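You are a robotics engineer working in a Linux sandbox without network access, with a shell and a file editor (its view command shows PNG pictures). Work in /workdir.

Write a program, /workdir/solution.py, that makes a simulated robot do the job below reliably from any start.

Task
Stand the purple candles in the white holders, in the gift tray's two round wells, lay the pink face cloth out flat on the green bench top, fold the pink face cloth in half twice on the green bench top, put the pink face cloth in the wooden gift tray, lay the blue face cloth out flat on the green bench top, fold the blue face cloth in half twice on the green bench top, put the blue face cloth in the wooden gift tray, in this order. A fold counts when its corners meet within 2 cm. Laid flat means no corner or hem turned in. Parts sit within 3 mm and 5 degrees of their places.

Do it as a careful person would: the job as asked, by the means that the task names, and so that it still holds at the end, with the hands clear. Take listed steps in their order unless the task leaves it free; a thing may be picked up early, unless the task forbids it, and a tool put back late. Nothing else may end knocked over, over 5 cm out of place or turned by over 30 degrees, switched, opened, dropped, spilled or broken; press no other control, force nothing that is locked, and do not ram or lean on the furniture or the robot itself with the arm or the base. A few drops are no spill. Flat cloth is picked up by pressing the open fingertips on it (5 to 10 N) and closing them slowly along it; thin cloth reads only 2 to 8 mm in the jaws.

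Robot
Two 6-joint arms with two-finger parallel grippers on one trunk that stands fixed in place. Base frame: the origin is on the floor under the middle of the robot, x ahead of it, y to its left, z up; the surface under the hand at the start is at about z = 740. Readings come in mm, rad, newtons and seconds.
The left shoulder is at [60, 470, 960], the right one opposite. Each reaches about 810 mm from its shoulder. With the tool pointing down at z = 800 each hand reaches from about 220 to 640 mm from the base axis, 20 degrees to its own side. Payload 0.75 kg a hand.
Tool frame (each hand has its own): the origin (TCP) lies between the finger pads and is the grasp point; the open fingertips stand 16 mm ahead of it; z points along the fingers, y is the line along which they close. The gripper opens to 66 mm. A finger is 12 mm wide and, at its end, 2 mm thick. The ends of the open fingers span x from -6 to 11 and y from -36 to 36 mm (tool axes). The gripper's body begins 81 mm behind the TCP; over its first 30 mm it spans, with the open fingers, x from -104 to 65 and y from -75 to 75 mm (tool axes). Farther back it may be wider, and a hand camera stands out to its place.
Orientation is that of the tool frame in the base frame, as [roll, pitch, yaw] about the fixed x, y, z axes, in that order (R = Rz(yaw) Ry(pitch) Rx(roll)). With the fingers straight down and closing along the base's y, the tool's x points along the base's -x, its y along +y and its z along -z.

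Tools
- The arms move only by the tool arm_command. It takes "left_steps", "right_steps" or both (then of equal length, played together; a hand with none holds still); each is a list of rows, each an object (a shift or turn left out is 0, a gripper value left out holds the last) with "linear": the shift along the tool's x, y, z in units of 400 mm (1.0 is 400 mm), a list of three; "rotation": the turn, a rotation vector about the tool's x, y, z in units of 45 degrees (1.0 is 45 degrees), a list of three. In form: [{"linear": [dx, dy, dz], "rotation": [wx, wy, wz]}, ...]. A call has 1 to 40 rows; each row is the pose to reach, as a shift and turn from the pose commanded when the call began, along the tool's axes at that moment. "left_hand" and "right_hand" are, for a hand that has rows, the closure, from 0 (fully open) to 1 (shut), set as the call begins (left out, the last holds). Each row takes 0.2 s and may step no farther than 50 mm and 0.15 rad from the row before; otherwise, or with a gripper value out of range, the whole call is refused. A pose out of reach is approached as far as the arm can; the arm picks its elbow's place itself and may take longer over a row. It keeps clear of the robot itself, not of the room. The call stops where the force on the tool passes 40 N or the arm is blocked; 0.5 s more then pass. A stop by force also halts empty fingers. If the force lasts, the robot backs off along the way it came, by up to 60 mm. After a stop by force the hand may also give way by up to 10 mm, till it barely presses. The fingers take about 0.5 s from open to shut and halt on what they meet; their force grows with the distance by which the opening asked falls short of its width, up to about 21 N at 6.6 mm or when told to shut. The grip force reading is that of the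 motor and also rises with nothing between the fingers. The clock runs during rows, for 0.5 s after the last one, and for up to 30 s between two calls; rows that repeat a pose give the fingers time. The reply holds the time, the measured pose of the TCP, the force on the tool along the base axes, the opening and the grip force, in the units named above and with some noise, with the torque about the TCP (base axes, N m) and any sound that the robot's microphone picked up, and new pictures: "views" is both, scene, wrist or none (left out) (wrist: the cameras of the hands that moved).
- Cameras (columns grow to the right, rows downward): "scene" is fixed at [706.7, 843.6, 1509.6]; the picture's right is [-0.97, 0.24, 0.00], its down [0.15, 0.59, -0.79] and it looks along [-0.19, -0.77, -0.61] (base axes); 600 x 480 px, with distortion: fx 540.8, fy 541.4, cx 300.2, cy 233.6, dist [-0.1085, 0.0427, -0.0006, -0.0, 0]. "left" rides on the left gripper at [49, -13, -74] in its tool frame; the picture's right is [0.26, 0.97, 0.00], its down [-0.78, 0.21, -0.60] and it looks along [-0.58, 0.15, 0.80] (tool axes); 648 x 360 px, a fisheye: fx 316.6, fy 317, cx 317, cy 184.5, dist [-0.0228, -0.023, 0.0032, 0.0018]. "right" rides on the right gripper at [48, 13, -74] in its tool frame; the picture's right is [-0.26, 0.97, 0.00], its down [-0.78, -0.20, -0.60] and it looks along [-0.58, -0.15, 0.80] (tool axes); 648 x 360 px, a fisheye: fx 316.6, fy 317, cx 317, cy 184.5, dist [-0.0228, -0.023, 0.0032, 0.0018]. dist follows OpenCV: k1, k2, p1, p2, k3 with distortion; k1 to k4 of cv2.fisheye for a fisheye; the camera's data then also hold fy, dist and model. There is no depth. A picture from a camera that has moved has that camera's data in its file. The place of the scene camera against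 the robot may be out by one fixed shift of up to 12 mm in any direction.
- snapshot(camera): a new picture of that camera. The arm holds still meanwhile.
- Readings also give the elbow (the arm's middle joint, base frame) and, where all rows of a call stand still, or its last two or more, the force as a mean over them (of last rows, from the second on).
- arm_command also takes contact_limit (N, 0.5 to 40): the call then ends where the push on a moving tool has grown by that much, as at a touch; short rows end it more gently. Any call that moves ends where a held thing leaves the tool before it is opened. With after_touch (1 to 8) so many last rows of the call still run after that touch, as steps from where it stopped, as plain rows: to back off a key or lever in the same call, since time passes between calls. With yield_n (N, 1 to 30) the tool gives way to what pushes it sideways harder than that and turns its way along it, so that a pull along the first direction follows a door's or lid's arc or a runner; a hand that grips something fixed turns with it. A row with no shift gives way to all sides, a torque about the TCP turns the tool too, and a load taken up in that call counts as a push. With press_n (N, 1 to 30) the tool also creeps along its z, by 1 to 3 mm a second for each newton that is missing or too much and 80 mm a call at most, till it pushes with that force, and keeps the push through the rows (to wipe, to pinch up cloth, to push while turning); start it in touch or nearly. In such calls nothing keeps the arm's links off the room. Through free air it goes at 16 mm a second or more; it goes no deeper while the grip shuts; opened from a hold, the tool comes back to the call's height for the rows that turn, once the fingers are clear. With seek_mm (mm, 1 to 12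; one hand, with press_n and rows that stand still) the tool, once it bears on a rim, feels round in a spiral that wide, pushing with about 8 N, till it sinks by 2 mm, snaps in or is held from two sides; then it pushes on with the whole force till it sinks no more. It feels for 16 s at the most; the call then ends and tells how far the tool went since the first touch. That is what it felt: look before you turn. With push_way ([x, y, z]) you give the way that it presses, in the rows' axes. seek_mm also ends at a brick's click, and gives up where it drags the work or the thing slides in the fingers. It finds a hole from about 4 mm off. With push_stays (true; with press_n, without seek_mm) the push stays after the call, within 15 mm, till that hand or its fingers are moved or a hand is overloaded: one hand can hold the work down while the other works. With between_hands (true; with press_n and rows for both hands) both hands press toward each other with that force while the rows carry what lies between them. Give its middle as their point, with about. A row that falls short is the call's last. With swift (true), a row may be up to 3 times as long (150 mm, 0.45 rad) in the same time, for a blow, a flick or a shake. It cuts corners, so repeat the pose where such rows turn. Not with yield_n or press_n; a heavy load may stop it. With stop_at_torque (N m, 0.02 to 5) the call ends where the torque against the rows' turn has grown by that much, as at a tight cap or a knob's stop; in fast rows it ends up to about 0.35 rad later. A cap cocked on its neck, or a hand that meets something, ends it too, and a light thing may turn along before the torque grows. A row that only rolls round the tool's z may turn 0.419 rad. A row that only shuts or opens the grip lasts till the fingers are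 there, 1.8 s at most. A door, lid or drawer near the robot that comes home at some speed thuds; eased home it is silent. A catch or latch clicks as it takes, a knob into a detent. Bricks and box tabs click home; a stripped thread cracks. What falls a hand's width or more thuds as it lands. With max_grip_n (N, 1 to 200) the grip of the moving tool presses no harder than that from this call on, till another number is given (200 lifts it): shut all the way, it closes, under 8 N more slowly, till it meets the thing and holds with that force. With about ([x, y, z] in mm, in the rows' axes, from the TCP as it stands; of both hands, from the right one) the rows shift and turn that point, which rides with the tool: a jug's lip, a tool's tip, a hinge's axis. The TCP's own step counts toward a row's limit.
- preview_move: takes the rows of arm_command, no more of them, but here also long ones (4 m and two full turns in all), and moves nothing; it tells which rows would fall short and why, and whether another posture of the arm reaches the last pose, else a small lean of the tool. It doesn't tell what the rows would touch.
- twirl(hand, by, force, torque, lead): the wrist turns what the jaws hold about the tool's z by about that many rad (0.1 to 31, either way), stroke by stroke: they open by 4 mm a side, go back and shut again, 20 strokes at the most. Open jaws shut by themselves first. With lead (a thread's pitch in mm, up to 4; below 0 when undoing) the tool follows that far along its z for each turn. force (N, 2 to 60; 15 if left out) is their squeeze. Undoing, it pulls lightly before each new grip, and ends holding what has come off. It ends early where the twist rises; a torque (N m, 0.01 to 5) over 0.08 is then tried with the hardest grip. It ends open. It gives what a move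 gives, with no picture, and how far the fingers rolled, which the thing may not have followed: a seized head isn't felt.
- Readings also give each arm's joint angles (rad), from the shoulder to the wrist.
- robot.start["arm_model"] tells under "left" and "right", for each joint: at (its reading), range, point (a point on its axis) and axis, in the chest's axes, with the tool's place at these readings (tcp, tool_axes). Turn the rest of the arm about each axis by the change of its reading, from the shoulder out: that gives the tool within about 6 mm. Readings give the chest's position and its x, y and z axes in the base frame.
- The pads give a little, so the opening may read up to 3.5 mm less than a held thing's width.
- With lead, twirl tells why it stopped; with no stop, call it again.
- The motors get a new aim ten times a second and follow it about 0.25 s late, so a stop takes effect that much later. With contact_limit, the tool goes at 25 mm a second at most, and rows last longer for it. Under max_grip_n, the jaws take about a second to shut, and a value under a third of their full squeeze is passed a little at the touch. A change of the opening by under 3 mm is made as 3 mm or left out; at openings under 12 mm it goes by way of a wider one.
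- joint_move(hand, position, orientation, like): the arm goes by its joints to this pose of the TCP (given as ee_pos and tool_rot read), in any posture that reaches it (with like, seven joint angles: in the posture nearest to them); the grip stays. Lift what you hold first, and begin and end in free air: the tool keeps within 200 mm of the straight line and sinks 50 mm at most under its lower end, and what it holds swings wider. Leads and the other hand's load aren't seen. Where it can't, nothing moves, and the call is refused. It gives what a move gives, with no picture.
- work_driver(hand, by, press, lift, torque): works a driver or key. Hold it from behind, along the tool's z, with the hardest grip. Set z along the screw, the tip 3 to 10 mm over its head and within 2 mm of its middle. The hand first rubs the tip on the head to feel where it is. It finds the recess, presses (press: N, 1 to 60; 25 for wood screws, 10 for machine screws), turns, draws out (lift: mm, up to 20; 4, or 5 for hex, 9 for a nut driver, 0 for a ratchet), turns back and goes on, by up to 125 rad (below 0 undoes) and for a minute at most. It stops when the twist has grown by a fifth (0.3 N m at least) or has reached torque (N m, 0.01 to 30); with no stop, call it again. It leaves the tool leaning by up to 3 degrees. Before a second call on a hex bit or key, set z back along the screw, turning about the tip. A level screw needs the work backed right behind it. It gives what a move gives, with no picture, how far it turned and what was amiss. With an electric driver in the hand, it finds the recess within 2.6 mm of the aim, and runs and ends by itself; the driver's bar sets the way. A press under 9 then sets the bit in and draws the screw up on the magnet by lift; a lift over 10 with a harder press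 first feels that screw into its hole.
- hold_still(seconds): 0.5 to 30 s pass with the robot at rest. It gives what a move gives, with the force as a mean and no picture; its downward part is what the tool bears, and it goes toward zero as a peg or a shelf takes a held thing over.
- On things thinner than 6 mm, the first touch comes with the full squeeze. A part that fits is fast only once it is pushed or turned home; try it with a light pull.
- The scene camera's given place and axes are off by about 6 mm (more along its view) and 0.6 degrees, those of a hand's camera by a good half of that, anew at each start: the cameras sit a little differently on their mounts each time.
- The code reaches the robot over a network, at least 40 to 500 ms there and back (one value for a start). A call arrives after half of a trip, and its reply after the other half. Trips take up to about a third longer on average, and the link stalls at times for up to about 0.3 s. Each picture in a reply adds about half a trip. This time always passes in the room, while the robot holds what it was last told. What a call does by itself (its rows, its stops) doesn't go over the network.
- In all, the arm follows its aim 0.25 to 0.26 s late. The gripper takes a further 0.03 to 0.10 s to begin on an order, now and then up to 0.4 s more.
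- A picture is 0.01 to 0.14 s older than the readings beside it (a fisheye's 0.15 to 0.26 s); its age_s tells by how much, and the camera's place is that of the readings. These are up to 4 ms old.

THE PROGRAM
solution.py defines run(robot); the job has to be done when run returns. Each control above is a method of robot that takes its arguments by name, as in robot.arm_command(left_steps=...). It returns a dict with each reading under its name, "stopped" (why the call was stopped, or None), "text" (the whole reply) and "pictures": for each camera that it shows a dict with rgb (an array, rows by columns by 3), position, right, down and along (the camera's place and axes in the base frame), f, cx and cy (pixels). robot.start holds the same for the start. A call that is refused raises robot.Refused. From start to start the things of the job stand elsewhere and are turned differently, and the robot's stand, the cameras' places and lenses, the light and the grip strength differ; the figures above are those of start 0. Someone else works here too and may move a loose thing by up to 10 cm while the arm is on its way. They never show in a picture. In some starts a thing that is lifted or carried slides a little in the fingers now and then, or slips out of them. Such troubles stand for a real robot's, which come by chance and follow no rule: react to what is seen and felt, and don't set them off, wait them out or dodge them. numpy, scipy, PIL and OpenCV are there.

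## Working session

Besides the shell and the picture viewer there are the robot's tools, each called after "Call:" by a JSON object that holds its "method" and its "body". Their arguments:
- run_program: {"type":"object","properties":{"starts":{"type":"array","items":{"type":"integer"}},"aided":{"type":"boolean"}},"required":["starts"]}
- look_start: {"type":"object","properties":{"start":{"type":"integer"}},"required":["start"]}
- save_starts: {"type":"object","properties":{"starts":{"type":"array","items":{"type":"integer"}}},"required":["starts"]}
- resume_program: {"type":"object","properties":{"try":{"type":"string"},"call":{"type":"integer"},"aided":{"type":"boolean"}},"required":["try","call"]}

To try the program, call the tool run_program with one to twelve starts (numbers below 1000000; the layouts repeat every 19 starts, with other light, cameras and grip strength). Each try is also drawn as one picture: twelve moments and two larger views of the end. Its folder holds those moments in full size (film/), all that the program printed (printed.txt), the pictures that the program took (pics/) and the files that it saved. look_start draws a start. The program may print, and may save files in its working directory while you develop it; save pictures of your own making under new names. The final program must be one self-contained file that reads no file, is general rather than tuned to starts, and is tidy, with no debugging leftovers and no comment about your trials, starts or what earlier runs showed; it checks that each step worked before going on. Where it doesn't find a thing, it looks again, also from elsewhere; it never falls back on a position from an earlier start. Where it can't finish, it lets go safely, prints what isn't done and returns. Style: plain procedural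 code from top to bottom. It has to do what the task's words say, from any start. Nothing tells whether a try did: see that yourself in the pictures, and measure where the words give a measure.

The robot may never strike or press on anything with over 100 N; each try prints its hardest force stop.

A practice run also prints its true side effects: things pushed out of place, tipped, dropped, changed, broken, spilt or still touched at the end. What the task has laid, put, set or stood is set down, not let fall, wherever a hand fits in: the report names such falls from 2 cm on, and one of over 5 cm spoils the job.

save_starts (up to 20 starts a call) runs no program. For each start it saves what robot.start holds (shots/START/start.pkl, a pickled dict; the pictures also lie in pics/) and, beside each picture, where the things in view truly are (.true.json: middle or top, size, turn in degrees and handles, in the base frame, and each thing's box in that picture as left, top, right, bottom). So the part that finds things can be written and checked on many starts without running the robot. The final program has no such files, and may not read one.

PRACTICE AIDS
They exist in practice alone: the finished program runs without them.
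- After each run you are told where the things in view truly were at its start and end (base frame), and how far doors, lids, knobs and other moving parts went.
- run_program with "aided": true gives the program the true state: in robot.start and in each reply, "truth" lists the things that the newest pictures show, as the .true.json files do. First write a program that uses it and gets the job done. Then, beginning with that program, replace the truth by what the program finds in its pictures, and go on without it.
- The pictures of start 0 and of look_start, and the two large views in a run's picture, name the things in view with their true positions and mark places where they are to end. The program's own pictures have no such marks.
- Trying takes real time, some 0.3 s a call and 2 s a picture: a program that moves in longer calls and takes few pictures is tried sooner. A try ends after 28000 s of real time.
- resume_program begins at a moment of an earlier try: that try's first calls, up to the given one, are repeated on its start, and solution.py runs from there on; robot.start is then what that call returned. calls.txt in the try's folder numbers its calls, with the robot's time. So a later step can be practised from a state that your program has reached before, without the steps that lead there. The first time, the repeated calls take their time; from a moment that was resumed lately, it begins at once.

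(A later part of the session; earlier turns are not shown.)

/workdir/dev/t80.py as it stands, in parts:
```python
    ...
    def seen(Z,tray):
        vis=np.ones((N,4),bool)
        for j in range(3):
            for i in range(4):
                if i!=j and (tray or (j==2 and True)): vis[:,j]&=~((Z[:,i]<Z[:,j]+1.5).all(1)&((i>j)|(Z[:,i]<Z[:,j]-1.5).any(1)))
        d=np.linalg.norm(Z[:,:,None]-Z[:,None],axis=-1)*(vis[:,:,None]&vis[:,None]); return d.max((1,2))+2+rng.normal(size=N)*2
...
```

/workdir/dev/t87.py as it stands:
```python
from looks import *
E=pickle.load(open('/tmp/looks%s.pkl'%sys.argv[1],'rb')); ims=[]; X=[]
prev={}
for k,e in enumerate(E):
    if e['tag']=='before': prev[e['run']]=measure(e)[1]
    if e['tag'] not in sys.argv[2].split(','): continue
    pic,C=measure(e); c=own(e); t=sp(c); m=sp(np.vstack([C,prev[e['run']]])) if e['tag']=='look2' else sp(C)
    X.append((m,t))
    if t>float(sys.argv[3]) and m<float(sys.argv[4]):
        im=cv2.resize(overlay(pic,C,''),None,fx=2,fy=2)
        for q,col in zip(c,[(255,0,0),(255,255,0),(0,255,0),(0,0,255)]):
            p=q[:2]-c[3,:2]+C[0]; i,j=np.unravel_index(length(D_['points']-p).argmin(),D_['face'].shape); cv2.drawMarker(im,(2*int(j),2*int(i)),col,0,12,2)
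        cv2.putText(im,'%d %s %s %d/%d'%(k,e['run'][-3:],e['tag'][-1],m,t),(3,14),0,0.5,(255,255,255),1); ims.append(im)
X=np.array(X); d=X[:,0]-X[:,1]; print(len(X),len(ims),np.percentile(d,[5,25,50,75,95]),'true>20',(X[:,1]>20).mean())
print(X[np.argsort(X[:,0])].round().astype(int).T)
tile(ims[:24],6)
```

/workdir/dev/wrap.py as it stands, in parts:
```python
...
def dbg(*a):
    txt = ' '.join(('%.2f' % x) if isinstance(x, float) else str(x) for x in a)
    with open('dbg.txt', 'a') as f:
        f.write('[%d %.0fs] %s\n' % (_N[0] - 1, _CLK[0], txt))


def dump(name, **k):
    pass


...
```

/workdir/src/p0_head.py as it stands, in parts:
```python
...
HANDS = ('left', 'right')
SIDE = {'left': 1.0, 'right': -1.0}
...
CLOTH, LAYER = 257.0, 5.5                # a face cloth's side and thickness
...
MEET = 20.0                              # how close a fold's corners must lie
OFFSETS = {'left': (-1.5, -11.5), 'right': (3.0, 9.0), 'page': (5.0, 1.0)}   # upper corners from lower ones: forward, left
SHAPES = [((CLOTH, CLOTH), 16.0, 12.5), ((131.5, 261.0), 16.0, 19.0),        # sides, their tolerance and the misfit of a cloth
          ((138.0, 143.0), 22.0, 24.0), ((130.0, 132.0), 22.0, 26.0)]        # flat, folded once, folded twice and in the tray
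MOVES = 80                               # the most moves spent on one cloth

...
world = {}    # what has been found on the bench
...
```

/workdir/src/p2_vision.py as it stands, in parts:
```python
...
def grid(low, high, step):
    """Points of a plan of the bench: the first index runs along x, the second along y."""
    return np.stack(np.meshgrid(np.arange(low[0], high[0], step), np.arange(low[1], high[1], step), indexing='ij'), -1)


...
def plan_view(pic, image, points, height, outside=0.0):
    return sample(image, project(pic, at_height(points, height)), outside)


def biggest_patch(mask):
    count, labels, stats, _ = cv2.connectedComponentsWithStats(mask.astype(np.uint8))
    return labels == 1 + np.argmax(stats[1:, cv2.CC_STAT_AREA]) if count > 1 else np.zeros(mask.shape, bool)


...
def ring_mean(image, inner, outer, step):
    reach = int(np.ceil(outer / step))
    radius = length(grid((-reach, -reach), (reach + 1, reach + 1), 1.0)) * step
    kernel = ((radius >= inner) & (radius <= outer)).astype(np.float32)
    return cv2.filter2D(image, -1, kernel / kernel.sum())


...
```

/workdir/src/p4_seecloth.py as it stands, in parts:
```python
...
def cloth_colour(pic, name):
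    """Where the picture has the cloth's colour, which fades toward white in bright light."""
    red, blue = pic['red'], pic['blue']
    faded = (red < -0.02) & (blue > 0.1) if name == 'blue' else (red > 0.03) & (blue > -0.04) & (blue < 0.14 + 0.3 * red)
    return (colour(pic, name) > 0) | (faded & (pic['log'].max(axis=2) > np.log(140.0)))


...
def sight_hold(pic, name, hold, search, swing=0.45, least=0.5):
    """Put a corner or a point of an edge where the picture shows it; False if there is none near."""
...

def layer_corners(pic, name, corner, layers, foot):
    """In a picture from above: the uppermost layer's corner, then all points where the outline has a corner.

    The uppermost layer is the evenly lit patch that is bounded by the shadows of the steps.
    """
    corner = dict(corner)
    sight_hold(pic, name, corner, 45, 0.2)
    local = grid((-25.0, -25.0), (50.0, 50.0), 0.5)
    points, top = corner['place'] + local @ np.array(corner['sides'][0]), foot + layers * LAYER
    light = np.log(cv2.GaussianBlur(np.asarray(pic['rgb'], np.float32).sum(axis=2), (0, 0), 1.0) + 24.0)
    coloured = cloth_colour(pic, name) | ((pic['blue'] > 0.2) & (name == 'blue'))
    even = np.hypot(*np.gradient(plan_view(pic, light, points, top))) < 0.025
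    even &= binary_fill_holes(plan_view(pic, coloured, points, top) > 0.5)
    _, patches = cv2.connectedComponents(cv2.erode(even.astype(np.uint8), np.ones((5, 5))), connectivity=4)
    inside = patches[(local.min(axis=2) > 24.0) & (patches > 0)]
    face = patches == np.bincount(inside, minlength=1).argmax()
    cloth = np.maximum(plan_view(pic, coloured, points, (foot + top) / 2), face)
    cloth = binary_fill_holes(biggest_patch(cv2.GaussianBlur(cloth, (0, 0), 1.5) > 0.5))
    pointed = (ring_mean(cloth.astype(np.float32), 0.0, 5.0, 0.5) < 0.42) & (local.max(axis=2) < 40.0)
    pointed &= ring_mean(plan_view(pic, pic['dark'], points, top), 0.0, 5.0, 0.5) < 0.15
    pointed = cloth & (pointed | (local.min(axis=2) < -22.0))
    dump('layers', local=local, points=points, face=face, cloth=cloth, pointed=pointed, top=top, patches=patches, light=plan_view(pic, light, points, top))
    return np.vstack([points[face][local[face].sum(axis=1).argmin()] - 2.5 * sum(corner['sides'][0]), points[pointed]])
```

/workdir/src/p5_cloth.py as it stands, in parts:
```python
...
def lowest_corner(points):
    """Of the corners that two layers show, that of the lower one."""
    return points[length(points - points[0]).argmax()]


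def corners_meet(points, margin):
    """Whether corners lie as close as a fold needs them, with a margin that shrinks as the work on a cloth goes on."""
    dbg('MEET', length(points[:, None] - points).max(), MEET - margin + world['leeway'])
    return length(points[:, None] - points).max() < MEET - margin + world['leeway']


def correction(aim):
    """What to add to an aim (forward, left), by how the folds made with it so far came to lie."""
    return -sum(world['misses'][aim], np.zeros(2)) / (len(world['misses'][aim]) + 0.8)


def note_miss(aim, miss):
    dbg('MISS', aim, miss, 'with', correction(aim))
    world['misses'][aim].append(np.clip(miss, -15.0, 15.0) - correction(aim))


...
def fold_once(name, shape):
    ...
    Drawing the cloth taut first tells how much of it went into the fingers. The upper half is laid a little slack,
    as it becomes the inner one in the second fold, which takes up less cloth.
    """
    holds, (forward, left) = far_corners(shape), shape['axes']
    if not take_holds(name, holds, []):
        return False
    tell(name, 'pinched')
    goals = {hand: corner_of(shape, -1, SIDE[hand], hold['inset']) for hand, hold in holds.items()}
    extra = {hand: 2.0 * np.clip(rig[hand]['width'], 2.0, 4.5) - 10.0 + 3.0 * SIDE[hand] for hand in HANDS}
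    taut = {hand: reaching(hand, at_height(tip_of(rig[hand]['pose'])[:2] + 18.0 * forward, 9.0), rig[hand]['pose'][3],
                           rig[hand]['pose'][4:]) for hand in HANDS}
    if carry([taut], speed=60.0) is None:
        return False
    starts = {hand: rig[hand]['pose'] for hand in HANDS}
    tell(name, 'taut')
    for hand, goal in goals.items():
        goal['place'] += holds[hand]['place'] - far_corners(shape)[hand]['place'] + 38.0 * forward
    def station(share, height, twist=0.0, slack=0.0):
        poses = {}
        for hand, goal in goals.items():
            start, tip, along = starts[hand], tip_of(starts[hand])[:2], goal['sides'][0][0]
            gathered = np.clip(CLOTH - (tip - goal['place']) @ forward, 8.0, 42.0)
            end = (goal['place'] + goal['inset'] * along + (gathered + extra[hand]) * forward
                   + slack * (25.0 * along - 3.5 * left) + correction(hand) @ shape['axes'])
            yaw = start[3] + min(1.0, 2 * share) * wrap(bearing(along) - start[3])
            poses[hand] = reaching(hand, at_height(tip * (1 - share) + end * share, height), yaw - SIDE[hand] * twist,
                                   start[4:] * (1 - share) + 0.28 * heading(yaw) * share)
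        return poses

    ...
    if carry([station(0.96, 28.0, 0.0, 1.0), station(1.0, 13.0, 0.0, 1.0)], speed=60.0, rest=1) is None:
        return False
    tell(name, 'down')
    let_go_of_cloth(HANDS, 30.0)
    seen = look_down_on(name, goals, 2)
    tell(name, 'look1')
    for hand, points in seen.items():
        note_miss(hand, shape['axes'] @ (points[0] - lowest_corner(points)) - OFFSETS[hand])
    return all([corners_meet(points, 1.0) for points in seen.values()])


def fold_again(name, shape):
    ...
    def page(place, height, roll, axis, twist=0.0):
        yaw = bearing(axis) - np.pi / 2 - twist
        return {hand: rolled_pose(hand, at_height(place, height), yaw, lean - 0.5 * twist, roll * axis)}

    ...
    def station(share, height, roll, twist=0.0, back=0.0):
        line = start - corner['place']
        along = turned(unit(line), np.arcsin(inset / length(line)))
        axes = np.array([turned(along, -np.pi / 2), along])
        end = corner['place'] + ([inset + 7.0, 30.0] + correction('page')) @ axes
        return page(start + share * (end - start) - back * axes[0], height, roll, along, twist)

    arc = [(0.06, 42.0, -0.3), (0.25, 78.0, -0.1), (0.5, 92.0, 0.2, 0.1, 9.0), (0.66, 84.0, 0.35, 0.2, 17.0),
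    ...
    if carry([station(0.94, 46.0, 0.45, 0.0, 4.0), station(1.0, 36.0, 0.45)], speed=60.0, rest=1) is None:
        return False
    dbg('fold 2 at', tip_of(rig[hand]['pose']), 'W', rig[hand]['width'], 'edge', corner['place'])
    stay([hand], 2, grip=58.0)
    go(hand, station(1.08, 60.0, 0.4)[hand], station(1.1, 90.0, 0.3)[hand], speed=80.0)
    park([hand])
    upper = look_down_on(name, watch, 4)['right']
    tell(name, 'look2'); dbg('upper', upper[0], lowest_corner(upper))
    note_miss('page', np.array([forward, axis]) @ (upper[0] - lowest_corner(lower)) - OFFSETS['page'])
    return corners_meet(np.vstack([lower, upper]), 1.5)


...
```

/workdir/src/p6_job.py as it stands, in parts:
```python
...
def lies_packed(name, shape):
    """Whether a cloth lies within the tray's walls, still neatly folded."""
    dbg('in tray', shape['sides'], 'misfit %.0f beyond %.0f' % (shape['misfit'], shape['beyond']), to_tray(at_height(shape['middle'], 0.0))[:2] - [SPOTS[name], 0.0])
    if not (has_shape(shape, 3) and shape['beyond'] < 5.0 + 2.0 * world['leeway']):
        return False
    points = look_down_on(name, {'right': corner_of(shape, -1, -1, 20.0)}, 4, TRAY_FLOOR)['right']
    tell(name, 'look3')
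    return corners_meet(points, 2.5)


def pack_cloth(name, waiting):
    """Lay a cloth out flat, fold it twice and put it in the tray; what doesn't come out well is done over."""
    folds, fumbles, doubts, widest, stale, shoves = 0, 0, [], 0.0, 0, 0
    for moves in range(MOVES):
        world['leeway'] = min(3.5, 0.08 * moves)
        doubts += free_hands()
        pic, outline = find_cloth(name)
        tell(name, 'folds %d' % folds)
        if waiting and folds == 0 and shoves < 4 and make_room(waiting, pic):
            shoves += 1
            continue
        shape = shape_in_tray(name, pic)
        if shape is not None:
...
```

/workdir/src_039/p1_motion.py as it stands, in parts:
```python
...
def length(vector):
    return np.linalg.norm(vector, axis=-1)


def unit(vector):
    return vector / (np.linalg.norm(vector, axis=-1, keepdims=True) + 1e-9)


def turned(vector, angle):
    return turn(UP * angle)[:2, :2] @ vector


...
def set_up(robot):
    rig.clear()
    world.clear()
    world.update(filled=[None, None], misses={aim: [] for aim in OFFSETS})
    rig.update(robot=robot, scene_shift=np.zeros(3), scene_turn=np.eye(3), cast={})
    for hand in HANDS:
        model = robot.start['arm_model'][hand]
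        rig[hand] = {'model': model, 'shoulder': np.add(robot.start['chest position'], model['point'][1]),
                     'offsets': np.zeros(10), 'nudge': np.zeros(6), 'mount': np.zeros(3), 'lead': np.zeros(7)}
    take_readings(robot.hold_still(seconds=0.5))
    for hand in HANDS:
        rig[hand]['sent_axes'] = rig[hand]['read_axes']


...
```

```bash
cd /workdir; python3 - <<'E'
def sub(f,a,b):
    s=open(f).read(); assert s.count(a)==1,(f,a,s.count(a)); open(f,'w').write(s.replace(a,b))
p='src/p4_seecloth.py'
s=open(p).read(); i=s.index('def layer_corners')
s=s[:i]+'''def inner_step(light, strip):
    """The pixel at which another layer begins on a strip that sticks out beside the uppermost one, as a mask."""
    rises = ((np.roll(light, -3, axis=1) - np.roll(light, 3, axis=1)) * strip).sum(axis=0) / np.maximum(strip.sum(axis=0), 10)
    step = np.zeros(strip.shape, bool)
    step[strip[:, rises.argmax()].argmax(), rises.argmax()] = rises.max() > 0.22
    return step


def layer_corners(pic, name, corner, layers, foot):
    """In a picture from above: the uppermost layer's corner, then all points where a layer shows a corner.

    The uppermost layer is the evenly lit patch that is bounded by the shadows of the steps.
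    """
    corner = dict(corner)
    sight_hold(pic, name, corner, 45, 0.2)
    local = grid((-25.0, -25.0), (45.0, 50.0), 0.5)
    points, top = corner['place'] + local @ np.array(corner['sides'][0]), foot + layers * LAYER
    light = np.log(cv2.GaussianBlur(np.asarray(pic['rgb'], np.float32).sum(axis=2), (0, 0), 1.0) + 24.0)
    light, coloured = plan_view(pic, light, points, top), cloth_colour(pic, name) | ((pic['blue'] > 0.2) & (name == 'blue'))
    even = (np.hypot(*np.gradient(light)) < 0.025) & binary_fill_holes(plan_view(pic, coloured, points, top) > 0.5)
    _, patches = cv2.connectedComponents(cv2.erode(even.astype(np.uint8), np.ones((5, 5))), connectivity=4)
    face = patches == np.bincount(patches[(local.min(axis=2) > 24.0) & (patches > 0)], minlength=1).argmax()
    tip = local[face][local[face].sum(axis=1).argmin()]
    cloth = np.maximum(plan_view(pic, coloured, points, (foot + top) / 2), face)
    cloth = binary_fill_holes(biggest_patch(cv2.GaussianBlur(cloth, (0, 0), 1.5) > 0.5))
    pointed = (ring_mean(cloth.astype(np.float32), 0.0, 5.0, 0.5) < 0.42) & np.all(local < [28.0, 40.0], axis=2)
    pointed &= ring_mean(plan_view(pic, pic['dark'], points, top), 0.0, 5.0, 0.5) < 0.15
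    pointed = cloth & (pointed | (local.min(axis=2) < -22.0))
    if layers > 2:
        strip = (local[..., 0] < tip[0] - 5.0) & (local[..., 1] > tip[1] + 4.0) & (local[..., 1] < 44.0)
        pointed |= inner_step(light, strip & (cv2.erode(cloth.astype(np.uint8), np.ones((5, 5))) > 0))
    dump('layers', local=local, points=points, face=face, cloth=cloth, pointed=pointed, top=top)
    return np.vstack([corner['place'] + (tip - 2.5) @ np.array(corner['sides'][0]), points[pointed]])
'''
open(p,'w').write(s)
p='src/p0_head.py'
sub(p,"OFFSETS = {'left': (-1.5, -11.5), 'right': (3.0, 9.0), 'page': (5.0, 1.0)}   # upper corners from lower ones: forward, left",
"""OFFSETS = {'left': (-2.0, -12.5), 'right': (2.5, 9.0)}   # where a first fold's upper corners go, from the lower ones: forward, left
PUSHED_IN = (7.0, 4.5)                   # how far a finger that slides under a folded cloth takes its lowest corner along""")
sub(p,"MOVES = 80                               #","MOVES = 120                              #")
p='src/p5_cloth.py'
sub(p,'''def corners_meet(points, margin):
    """Whether corners lie as close as a fold needs them, with a margin that shrinks as the work on a cloth goes on."""
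    dbg('MEET', length(points[:, None] - points).max(), MEET - margin + world['leeway'])
    return length(points[:, None] - points).max() < MEET - margin + world['leeway']


def correction(aim):
    """What to add to an aim (forward, left), by how the folds made with it so far came to lie."""
    return -sum(world['misses'][aim], np.zeros(2)) / (len(world['misses'][aim]) + 0.8)


def note_miss(aim, miss):
    dbg('MISS', aim, miss, 'with', correction(aim))
    world['misses'][aim].append(np.clip(miss, -15.0, 15.0) - correction(aim))
''','''def corners_meet(points):
    """Whether corners lie as close as a fold needs them; the layers' thickness makes them look a little farther apart."""
    dbg('MEET', length(points[:, None] - points).max(), MEET + world['leeway'])
    return length(points[:, None] - points).max() < MEET + world['leeway']


def correction(hand):
    """What to add to a hand's aim (forward, left), by how its first folds so far came to lie."""
    return -sum(world['misses'][hand], np.zeros(2)) / (len(world['misses'][hand]) + 2.5)


def note_miss(hand, miss):
    dbg('MISS', hand, miss, 'with', correction(hand))
    if length(miss) < 35.0:
        world['misses'][hand].append(np.clip(miss, -14.0, 14.0) - correction(hand))
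''')
sub(p,"- 10.0 + 3.0 * SIDE[hand] for","- 10.0 - 1.5 * SIDE[hand] for")
sub(p,"slack * (25.0 * along - 3.5 * left)","slack * (26.5 * along - 4.0 * left)")
sub(p,"return all([corners_meet(points, 1.0) for points in seen.values()])","return all([corners_meet(points) for points in seen.values()])")
sub(p,'''        line = start - corner['place']
        along = turned(unit(line), np.arcsin(inset / length(line)))
        axes = np.array([turned(along, -np.pi / 2), along])
        end = corner['place'] + ([inset + 7.0, 30.0] + correction('page')) @ axes
        return page(start + share * (end - start) - back * axes[0], height, roll, along, twist)
''','''        line = start - corner['place']
        along = turned(unit(line), np.arcsin(inset / length(line)))
        end = corner['place'] + (inset + 11.0) * forward + 29.5 * axis
        return page(start + share * (end - start) - back * forward, height, roll, along, twist)
''')
sub(p,'''    note_miss('page', np.array([forward, axis]) @ (upper[0] - lowest_corner(lower)) - OFFSETS['page'])
    return corners_meet(np.vstack([lower, upper]), 1.5)
''','''    return corners_meet(np.vstack([lower, upper, lowest_corner(lower) + PUSHED_IN @ np.array([forward, axis])]))
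''')
p='src/p6_job.py'
sub(p,"return corners_meet(points, 2.5)","return corners_meet(points)")
sub(p,"world['leeway'] = min(3.5, 0.08 * moves)","world['leeway'] = np.interp(moves, [20, 75], [0.0, 3.5])")
sub('src/p1_motion.py',"misses={aim: [] for aim in OFFSETS}","misses={hand: [] for hand in HANDS}")
E
cd dev; python3 t87.py 039 look2,look3 17 22; python3 t87.py 039 look1 20 22; grep -A3 "MAKE ROOM" ../runs/039_start200/dbg.txt | head -12 | cut -c1-150; grep -c "MAKE ROOM" ../runs/03[789]*/dbg.txt | grep -v ":0"
```

```text
64 8 [-3.72 -0.51  2.23  4.07  7.16] true>20 0.359375
[[ 7  8 10 10 10 10 10 11 11 11 12 12 12 13 13 13 13 14 14 14 14 15 15 15 15 16 16 16 17 18 18 18 18 19 19 19 20 20 22 22 22 23 23 24 26 26 26 27 27 27 27 27
  27 28 29 30 30 31 31 33 34 38 43 51]
 [ 9  9 12 24  7  9  8 12 13  9  7 16 13 11 13 16 14 18 13 11  9 14 16 16 11 13 14 13 15 17 17 12  9 18 13 17 16 17 19 18 20 18 21 25 26 20 14 31 23 23 25 25
  29 29 25 26 23 31 32 30 28 33 36 36]]
[120 221s] MAKE ROOM [557.3 171.4] 3.43
[121 226s] quiet sight left [557.3 171.4] [ 1. -5.] 0.42
[121 226s] NOT SIGHTED
[122 230s] TRUTH folds 0 pink 397,430,3 354,312,3 408,326,33 491,419,3 sides [126, 56, 125, 95] spread 173 open 0.40 top 51
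[122 230s] MAKE ROOM [557.3 171.4] 3.43
[123 235s] quiet sight left [557.3 171.4] [ 1. -5.] 0.43
[123 235s] NOT SIGHTED
[124 239s] TRUTH folds 0 pink 397,430,3 354,312,3 408,326,33 491,419,3 sides [126, 56, 125, 95] spread 173 open 0.40 top 51
[124 239s] MAKE ROOM [557.3 171.4] 3.43
[125 244s] quiet sight left [557.3 171.4] [ 2. -5.] 0.42
[125 244s] NOT SIGHTED
[126 248s] TRUTH folds 0 pink 397,430,3 354,312,3 408,326,33 491,419,3 sides [126, 56, 125, 95] spread 173 open 0.40 top 51
../runs/037_start22/dbg.txt:3
../runs/037_start26/dbg.txt:1
../runs/037_start29/dbg.txt:3
../runs/037_start31/dbg.txt:1
../runs/038_start50/dbg.txt:1
../runs/039_start200/dbg.txt:4
../runs/039_start202/dbg.txt:1Traceback (most recent call last):
  File "/workdir/dev/t87.py", line 12, in <module>
    p=q[:2]-c[3,:2]+C[0]; i,j=np.unravel_index(length(D_['points']-p).argmin(),D_['face'].shape); cv2.drawMarker(im,(2*int(j),2*int(i)),col,0,12,2)
            ~^^^^^^
IndexError: index 3 is out of bounds for axis 0 with size 2
```

```bash
cd /workdir; ls; wc -l src/*.py; cat build.sh; cat dev/wrap.py
```

```text
__pycache__
build.sh
dev
last.sh
pics
runs
sheet.py
shots
solution.py
src
src_029
src_031
src_036
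src_037
src_038
src_039
start0
tools_sheet.py
view
   62 src/p0_head.py
  239 src/p1_motion.py
  370 src/p2_vision.py
  357 src/p3_parts.py
  169 src/p4_seecloth.py
  464 src/p5_cloth.py
  120 src/p6_job.py
 1781 total
#!/bin/bash
# usage: build.sh experiment.py [run call]   (dev build with logging)
cd /workdir; cat src/p*.py $1 dev/wrap.py > solution.py
if [ -n "$2" ]; then python3 - "$2" "$3" >> solution.py <<'PY'
import sys, json, pickle
run, n = 'runs/' + sys.argv[1], int(sys.argv[2])
L = [json.loads(l) for l in open(run + '/log.jsonl')]
e = [x for x in L[:n + 1] if 'rig' in x][-1]
s = int(run.split('start')[1].split('_')[0])
model = e['rig']['left'].get('model') and {h: e['rig'][h]['model'] for h in ('left', 'right')} or pickle.load(open(f'shots/{s % 19}/start.pkl', 'rb'))['arm_model']
print('STATE = ' + repr({'rig': e['rig'], 'world': e['world'], 'model': model}))
PY
fi
python3 -m py_compile solution.py && date


# ======== development only ========
import json as _json, time as _time, traceback as _tb, pickle as _pk
_N = [0]; _T0 = [0]; TRUTH = {}; _CLK = [0]
np.set_printoptions(precision=1, suppress=True, linewidth=200)


def dbg(*a):
    txt = ' '.join(('%.2f' % x) if isinstance(x, float) else str(x) for x in a)
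    with open('dbg.txt', 'a') as f:
        f.write('[%d %.0fs] %s\n' % (_N[0] - 1, _CLK[0], txt))


def dump(name, **k):
    pass


def _plain(v):
    if isinstance(v, dict): return {k: _plain(x) for k, x in v.items() if k not in ('robot', 'model_')}
    if isinstance(v, (list, tuple)): return [_plain(x) for x in v]
    return v.tolist() if hasattr(v, 'tolist') else v


def _log(name, kw, r):
    e = {k: v for k, v in r.items() if k not in ('pictures', 'text', 'arm_model')}
    e['call'] = name; e['real'] = _time.time() - _T0[0]
    e['kw'] = {k: (len(v) if k.endswith('steps') else v) for k, v in kw.items()}
    e['last'] = {k: v[-1] for k, v in kw.items() if k.endswith('steps')}
    e['pics'] = {c: {k: v for k, v in p.items() if k != 'rgb'} for c, p in (r.get('pictures') or {}).items()}
    if e['pics']:
        e['rig'] = rig; e['world'] = {k: v for k, v in world.items() if k != 'heaps'}
    for c, p in (r.get('pictures') or {}).items():
        cv2.imwrite('n%03d_%s.png' % (_N[0], c), np.ascontiguousarray(p['rgb'][:, :, ::-1]))
    for t in r.get('truth') or []:
        if 'cloth' in t['name']: TRUTH[t['name'].split()[0]] = t
    with open('log.jsonl', 'a') as f:
        f.write(_json.dumps(_plain(e)) + '\n')
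    _N[0] += 1; _CLK[0] = r.get('clock', _CLK[0])
    if r.get('stopped'): dbg('STOPPED', r['stopped'][:110])
    for k in r:
        if 'out of reach' in k: dbg('SHORT', k[:6], r[k])
    if 'sound' in r.get('text', ''): dbg('SOUND', [l for l in r['text'].split('\n') if 'sound' in l])


class _Proxy:
    def __init__(self, robot):
        self._r = robot; self.start = robot.start; self.Refused = robot.Refused
        _T0[0] = _time.time(); _log('start', {}, robot.start)

    def __getattr__(self, name):
        def call(**kw):
            r = getattr(self._r, name)(**kw)
            _log(name, kw, r)
            return r
        return call


def _arr(v):
    if isinstance(v, dict): return {k: (x if k == 'model' else _arr(x)) for k, x in v.items()}
    if isinstance(v, list):
        try: return np.array(v, float) if v and v[0] is not None and not isinstance(v[0], str) else v
        except Exception: return v
    return v


def resume(robot):
    rig.clear(); world.clear()
    rig.update(_arr(STATE['rig'])); world.update(_arr(STATE['world'])); rig['robot'] = robot
    for h in HANDS:
        rig[h]['model'] = STATE['model'][h]; rig[h]['lead'] = np.zeros(7)
    take_readings(robot.hold_still(seconds=0.5))
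    for h in HANDS: rig[h]['sent_axes'] = rig[h]['read_axes']


def tell(name='pink', tag=''):
    if name not in TRUTH: return
    t = TRUTH[name]; c = np.array(t['own_corners'])
    dbg('TRUTH', tag, name, ' '.join('%d,%d,%d' % (p[0], p[1], p[2] - 740) for p in c), 'sides', length((c - np.roll(c, -1, 0))[:, :2]).round().astype(int).tolist(),
        'spread %d' % length(c[:, None, :2] - c[:, :2]).max(), 'open', t.get('lies_open'), 'top %d' % (t.get('top_z', 740) - 740))
    return c


_run = run


def run(robot):
    try:
        _run(_Proxy(robot))
    except Exception:
        dbg(_tb.format_exc()); print(_tb.format_exc()[-700:])
    print('real %.0f s' % (_time.time() - _T0[0]))
```

```bash
cd /workdir; cat src/p0_head.py src/p1_motion.py
```

```text
"""Pack the gift tray: stand the candles in their holders in the wells, then flatten, fold and pack both face cloths.

Lengths are in mm and angles in rad. A pose is [x, y, z, yaw, lean_x, lean_y]: the TCP, the turn about the vertical
(0: the fingers close along y and the camera looks along x) and the lean of the fingers away from straight down.
"""
import itertools

import cv2
import numpy as np
from scipy.ndimage import binary_fill_holes, maximum_filter1d
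from scipy.optimize import least_squares
from scipy.spatial.transform import Rotation

HANDS = ('left', 'right')
SIDE = {'left': 1.0, 'right': -1.0}
TABLE = 740.0
UP = np.array([0.0, 0.0, 1.0])
FINGERTIP = np.array([3.0, 0.0, 16.0])   # middle between the fingertips, tool frame
OPEN = 66.0
WRIST_TO_TCP = 200.0
PLAY = np.array([3.3, 11.5, 0.0, 8.0, 3.0, 3.5, 3.0]) / 1000   # how far a joint's aim must lead it against friction
ARM_DOUBT = np.array([0.016, 0.008, 0.001, 0.01, 0.05, 0.03, 0.05, 5.0, 3.0, 1.5])   # how far joints and shoulder may be off
FOLDED_ARM = np.array([0.3, 0.25, 0.0, 1.9, 0.0, 1.0, 0.0])   # joint angles at which the TCP's place is read truest
ARM, REACH = 605.0, 585.0                # shoulder to wrist: stretched out, and with a reserve
LOWEST_UPPER_ARM = 0.19
STAND_FRONT = 170.0
HULL = np.array([[x, y * sign, z] for sign in (-1, 1) for x, y, z in   # outermost points of a hand, tool frame
                 [(0, 45, -24), (0, 68, -55), (0, 75, -85), (85, 25, -85), (80, 25, -115), (-104, 25, -90),
                  (35, 35, -200), (-35, 35, -200)]], float)

BENCH_HALF = np.array([350.0, 425.0])
TRAY_HALF = np.array([200.0, 90.0])      # tray frame: x from the wells' end to the far end, z from the bench top
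TRAY_WALL, TRAY_HEIGHT, TRAY_FLOOR = 7.0, 34.0, 5.0
BLOCK_END, BLOCK_HEIGHT = -130.0, 24.0
WELLS, WELL_RADIUS = np.array([[-165.2, -41.6], [-165.2, 41.6]]), 25.3
PARTS = {'holder': {'radius': 24.3, 'height': 48.0, 'grip': 25.0, 'rim': 24.0, 'floor': 5.0},    # rim and floor: the heights of
         'candle': {'radius': 19.3, 'height': 62.0, 'grip': 21.0, 'rim': 53.0, 'floor': 10.0}}   # the hollow that it goes into
HOLDER_BORE = 20.3

CLOTH, LAYER = 257.0, 5.5                # a face cloth's side and thickness
THIN = 3.6                               # a single layer reads less than this in the jaws
SPOTS = {'pink': 106.0, 'blue': -40.0}   # where along the tray each cloth is to lie
FAR_LOOK, NEAR_LOOK = (115.0, 0.0, 40), (45.0, 15.0, 16)   # distance back, distance past the place, how far to search
MEET = 20.0                              # how close a fold's corners must lie
OFFSETS = {'left': (-2.0, -12.5), 'right': (2.5, 9.0)}   # where a first fold's upper corners go, from the lower ones: forward, left
PUSHED_IN = (7.0, 4.5)                   # how far a finger that slides under a folded cloth takes its lowest corner along
SHAPES = [((CLOTH, CLOTH), 16.0, 12.5), ((131.5, 261.0), 16.0, 19.0),        # sides, their tolerance and the misfit of a cloth
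          ((138.0, 143.0), 22.0, 24.0), ((130.0, 132.0), 22.0, 26.0)]        # flat, folded once, folded twice and in the tray
MOVES = 120                              # the most moves spent on one cloth

BENCH_GREEN = np.array([-0.21, 0.0, -0.21])   # logarithms of its red, green and blue, against its green
HUES = {'pink': (-14, 30, 0.10), 'purple': (38, 85, 0.20), 'blue': (105, 165, 0.16),
        'green': (180, 255, 0.13), 'wood': (-85, -38, 0.12)}

rig = {}      # the robot and, for each hand, its readings and its calibration
world = {}    # what has been found on the bench


class GiveUp(Exception):
    """A step could not be finished."""


# ---------------------------------------------------------------- geometry

def turn(vector):
    return Rotation.from_rotvec(vector).as_matrix()


def rotation_vector(matrix):
    return Rotation.from_matrix(matrix).as_rotvec()


def heading(angle):
    return np.array([np.cos(angle), np.sin(angle)])


def bearing(vector):
    return np.arctan2(vector[1], vector[0])


def wrap(angle):
    return (angle + np.pi) % (2 * np.pi) - np.pi


def length(vector):
    return np.linalg.norm(vector, axis=-1)


def unit(vector):
    return vector / (np.linalg.norm(vector, axis=-1, keepdims=True) + 1e-9)


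def turned(vector, angle):
    return turn(UP * angle)[:2, :2] @ vector


def leaning(lean):
    return turn([lean[1], -lean[0], 0.0])


def tool_axes(pose):
    return leaning(pose[4:]) @ turn(UP * pose[3]) @ np.diag([-1.0, 1.0, -1.0])


def yaw_and_lean(axes):
    lean = unit(axes[:2, 2]) * np.arccos(np.clip(-axes[2, 2], -1.0, 1.0))
    return bearing(-(leaning(-lean) @ axes)[:, 0]), lean


def wrist_offset(hand, pose):
    return pose[:3] - WRIST_TO_TCP * tool_axes(pose)[:, 2] - rig[hand]['shoulder']


def in_reach(hand, pose):
    wrist = wrist_offset(hand, pose)
    upper_arm = np.arcsin(wrist[2] / length(wrist)) + np.arccos(min(1.0, length(wrist) / ARM))
    return length(wrist) <= REACH and upper_arm >= LOWEST_UPPER_ARM


def arm_bearing(hand, xy):
    return bearing(xy[:2] - rig[hand]['shoulder'][:2])


def pose_at(hand, tip, yaw, lean=(0.0, 0.0)):
    """The pose with the fingertips at tip; the yaw is taken within the wrist's range."""
    middle = arm_bearing(hand, np.asarray(tip, float))
    pose = np.r_[tip, middle + wrap(yaw - middle), lean]
    pose[:3] -= tool_axes(pose) @ FINGERTIP
    return pose


def rolled_pose(hand, tip, yaw, lean, roll):
    """A pose that leans forward about the closing line, and is then rolled (a lean vector) as a whole."""
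    return pose_at(hand, tip, *yaw_and_lean(leaning(roll) @ tool_axes(np.r_[tip, yaw, lean * heading(yaw)])))


def reaching(hand, tip, yaw, lean=(0.0, 0.0)):
    """The pose at this lean, or leaning as much farther away from the shoulder as the reach needs."""
    outward = heading(arm_bearing(hand, np.asarray(tip, float)))
    for angle in np.arange(0.0, 1.2, 0.035):
        pose = pose_at(hand, tip, yaw, lean + angle * outward)
        if in_reach(hand, pose):
            break
    return pose


def tip_of(pose):
    return pose[:3] + tool_axes(pose) @ FINGERTIP


def shifted(pose, shift):
    return pose + np.r_[shift, 0.0, 0.0, 0.0]


def backed(pose, distance):
    return shifted(pose, -distance * tool_axes(pose)[:, 2])


# ---------------------------------------------------------------- readings and moves

def jacobian(hand, angles):
    """The TCP's shift and turn for a turn of each joint."""
    model = rig[hand]['model']
    points, axes = np.array([*model['point'], model['tcp']], float), np.array(model['axis'], float)
    for joint, change in enumerate(angles - model['at']):
        rotation = turn(axes[joint] * change)
        points[joint:] = points[joint] + (points[joint:] - points[joint]) @ rotation.T
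        axes[joint:] = axes[joint:] @ rotation.T
    return np.vstack([np.cross(axes, points[-1] - points[:-1]).T, axes.T])


def misreading(hand, angles):
    """The shift and turn from the pose that is read at these joint angles to the true one."""
    return np.hstack([jacobian(hand, angles), np.eye(6, 3)]) @ rig[hand]['offsets'] + rig[hand]['nudge']


def update_pose(hand):
    """Turn a hand's readings into its true pose."""
    arm = rig[hand]
    error, middle = misreading(hand, arm['angles']), arm_bearing(hand, arm['read_at'])
    arm['axes'] = turn(error[3:]) @ arm['read_axes']
    yaw, lean = yaw_and_lean(arm['axes'])
    arm['pose'] = np.r_[arm['read_at'] + error[:3], middle + wrap(yaw - middle), lean]


def take_readings(reply):
    for hand in HANDS:
        if hand + '_ee_pos' in reply:
            arm = rig[hand]
            arm['read_at'] = np.array(reply[hand + '_ee_pos'], float)
            arm['read_axes'] = Rotation.from_euler('xyz', reply[hand + '_tool_rot']).as_matrix()
            arm['angles'], arm['width'] = np.array(reply[hand + '_joint angles']), reply[hand + '_width']
            update_pose(hand)
    return reply


def set_up(robot):
    rig.clear()
    world.clear()
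    world.update(filled=[None, None], misses={hand: [] for hand in HANDS})
    rig.update(robot=robot, scene_shift=np.zeros(3), scene_turn=np.eye(3), cast={})
    for hand in HANDS:
        model = robot.start['arm_model'][hand]
        rig[hand] = {'model': model, 'shoulder': np.add(robot.start['chest position'], model['point'][1]),
                     'offsets': np.zeros(10), 'nudge': np.zeros(6), 'mount': np.zeros(3), 'lead': np.zeros(7)}
    take_readings(robot.hold_still(seconds=0.5))
    for hand in HANDS:
        rig[hand]['sent_axes'] = rig[hand]['read_axes']


def rows_through(hand, poses):
    """The rows that take the hand through true poses, with the aims leading the joints the way they turn."""
    arm, rows = rig[hand], []
    angles, lead, wanted, sent = arm['angles'], arm['lead'], arm['lead'], arm['sent_axes']
    weight = np.array([1.0, 1.0, 1.0, 200.0, 200.0, 200.0])
    for before, pose in zip([arm['pose']] + poses, poses):
        rates = jacobian(hand, angles)
        step = np.r_[pose[:3] - before[:3], rotation_vector(tool_axes(pose) @ tool_axes(before).T)]
        change = np.linalg.lstsq(rates * weight[:, None], step * weight, rcond=0.02)[0]
        angles, wanted = angles + change, np.clip(wanted + 8.0 * change, -PLAY, PLAY)
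        lead = lead + np.clip(wanted - lead, -PLAY, PLAY)
        extra = rates @ (lead - arm['lead']) - misreading(hand, angles)
        axes = turn(extra[3:]) @ tool_axes(pose)
        rows.append({'linear': (sent.T @ (pose[:3] + extra[:3] - arm['read_at']) / 400.0).tolist(),
                     'rotation': (rotation_vector(sent.T @ axes @ arm['read_axes'].T @ sent) / (np.pi / 4)).tolist()})
    arm['lead'] = lead
    return rows


def send(rows, grip, options):
    """One arm_command; grip is the opening, for all hands that have rows or by hand."""
    for hand in rows:
        options[hand + '_steps'] = rows[hand]
        opening = grip.get(hand) if isinstance(grip, dict) else grip
        if opening is not None:
            options[hand + '_hand'] = float(np.clip(1.0 - opening / OPEN, 0.0, 1.0))
    reply = take_readings(rig['robot'].arm_command(**options))
    for hand in rows:
        arm = rig[hand]
        arm['sent_axes'] = arm['sent_axes'] @ turn(np.array(rows[hand][-1]['rotation']) * np.pi / 4)
        if 'measured' in (reply['stopped'] or '') or length(rotation_vector(arm['sent_axes'].T @ arm['read_axes'])) > 0.12:
            arm['sent_axes'], arm['lead'] = arm['read_axes'], np.zeros(7)
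    return reply


def move(paths, speed=190.0, grip=None, rest=0, views=None, **options):
    """Move hands together through lists of poses of equal length; speed (mm/s) may be given for each leg."""
    hands = list(paths)
    legs = np.array([[rig[hand]['pose']] + list(paths[hand]) for hand in hands]).transpose(1, 0, 2)
    speeds = np.broadcast_to(speed, len(legs) - 1)
    steps = []
    for start, end, leg_speed in zip(legs, legs[1:], speeds):
        swing = np.abs(end[:, 3] - start[:, 3]) + length(end[:, 4:] - start[:, 4:])
        count = int(np.ceil(max(length(end[:, :3] - start[:, :3]).max() / (0.2 * leg_speed), swing.max() / 0.12, 1)))
        steps += [start + (end - start) * k / count for k in range(1, count + 1)]
    steps += [steps[-1]] * max(rest, 2 - len(steps))
    for first in range(0, len(steps), 40):
        part = steps[first:first + 40]
        rows = {hand: rows_through(hand, [step[k] for step in part]) for k, hand in enumerate(hands)}
        last = {'views': views} if views and first + 40 >= len(steps) else {}
        reply = send(rows, grip, {**options, **last})
        if reply['stopped']:
            break
    return reply


def go(hand, *poses, **options):
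    return move({hand: poses}, **options)


def stay(hands, rows=2, grip=None, **options):
    """Keep the commanded poses while the fingers move or the tool presses."""
    still = [{'linear': [0.0, 0.0, 0.0], 'rotation': [0.0, 0.0, 0.0]}] * rows
    return send({hand: still for hand in hands}, grip, options)


def raised(hand, height):
    """The hand's present pose with the fingertips at least this high over the bench."""
    pose = rig[hand]['pose']
    tip = tip_of(pose)
    return pose if tip[2] >= TABLE + height else reaching(hand, at_height(tip[:2], height), pose[3], pose[4:])


def parking_pose(hand):
    """Turned in along the stand, where the arm hides nothing of the bench."""
    yaw = -1.25 * SIDE[hand]
    return pose_at(hand, at_height(rig[hand]['shoulder'][:2] + 200.0 * heading(yaw), 250.0), yaw)


def park(hands=HANDS, views=None):
    """Lift the hands and take them out of the scene camera's way."""
    def away():
        return [hand for hand in hands if length(rig[hand]['pose'][:3] - parking_pose(hand)[:3]) > 45.0]

    reply = move({hand: [raised(hand, 130.0), parking_pose(hand)] for hand in away() or hands[:1]}, views=views)
    for height in (130.0, 60.0):
        for hand in away():
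            reply = go(hand, raised(hand, height), parking_pose(hand), views=views)
    return reply
```

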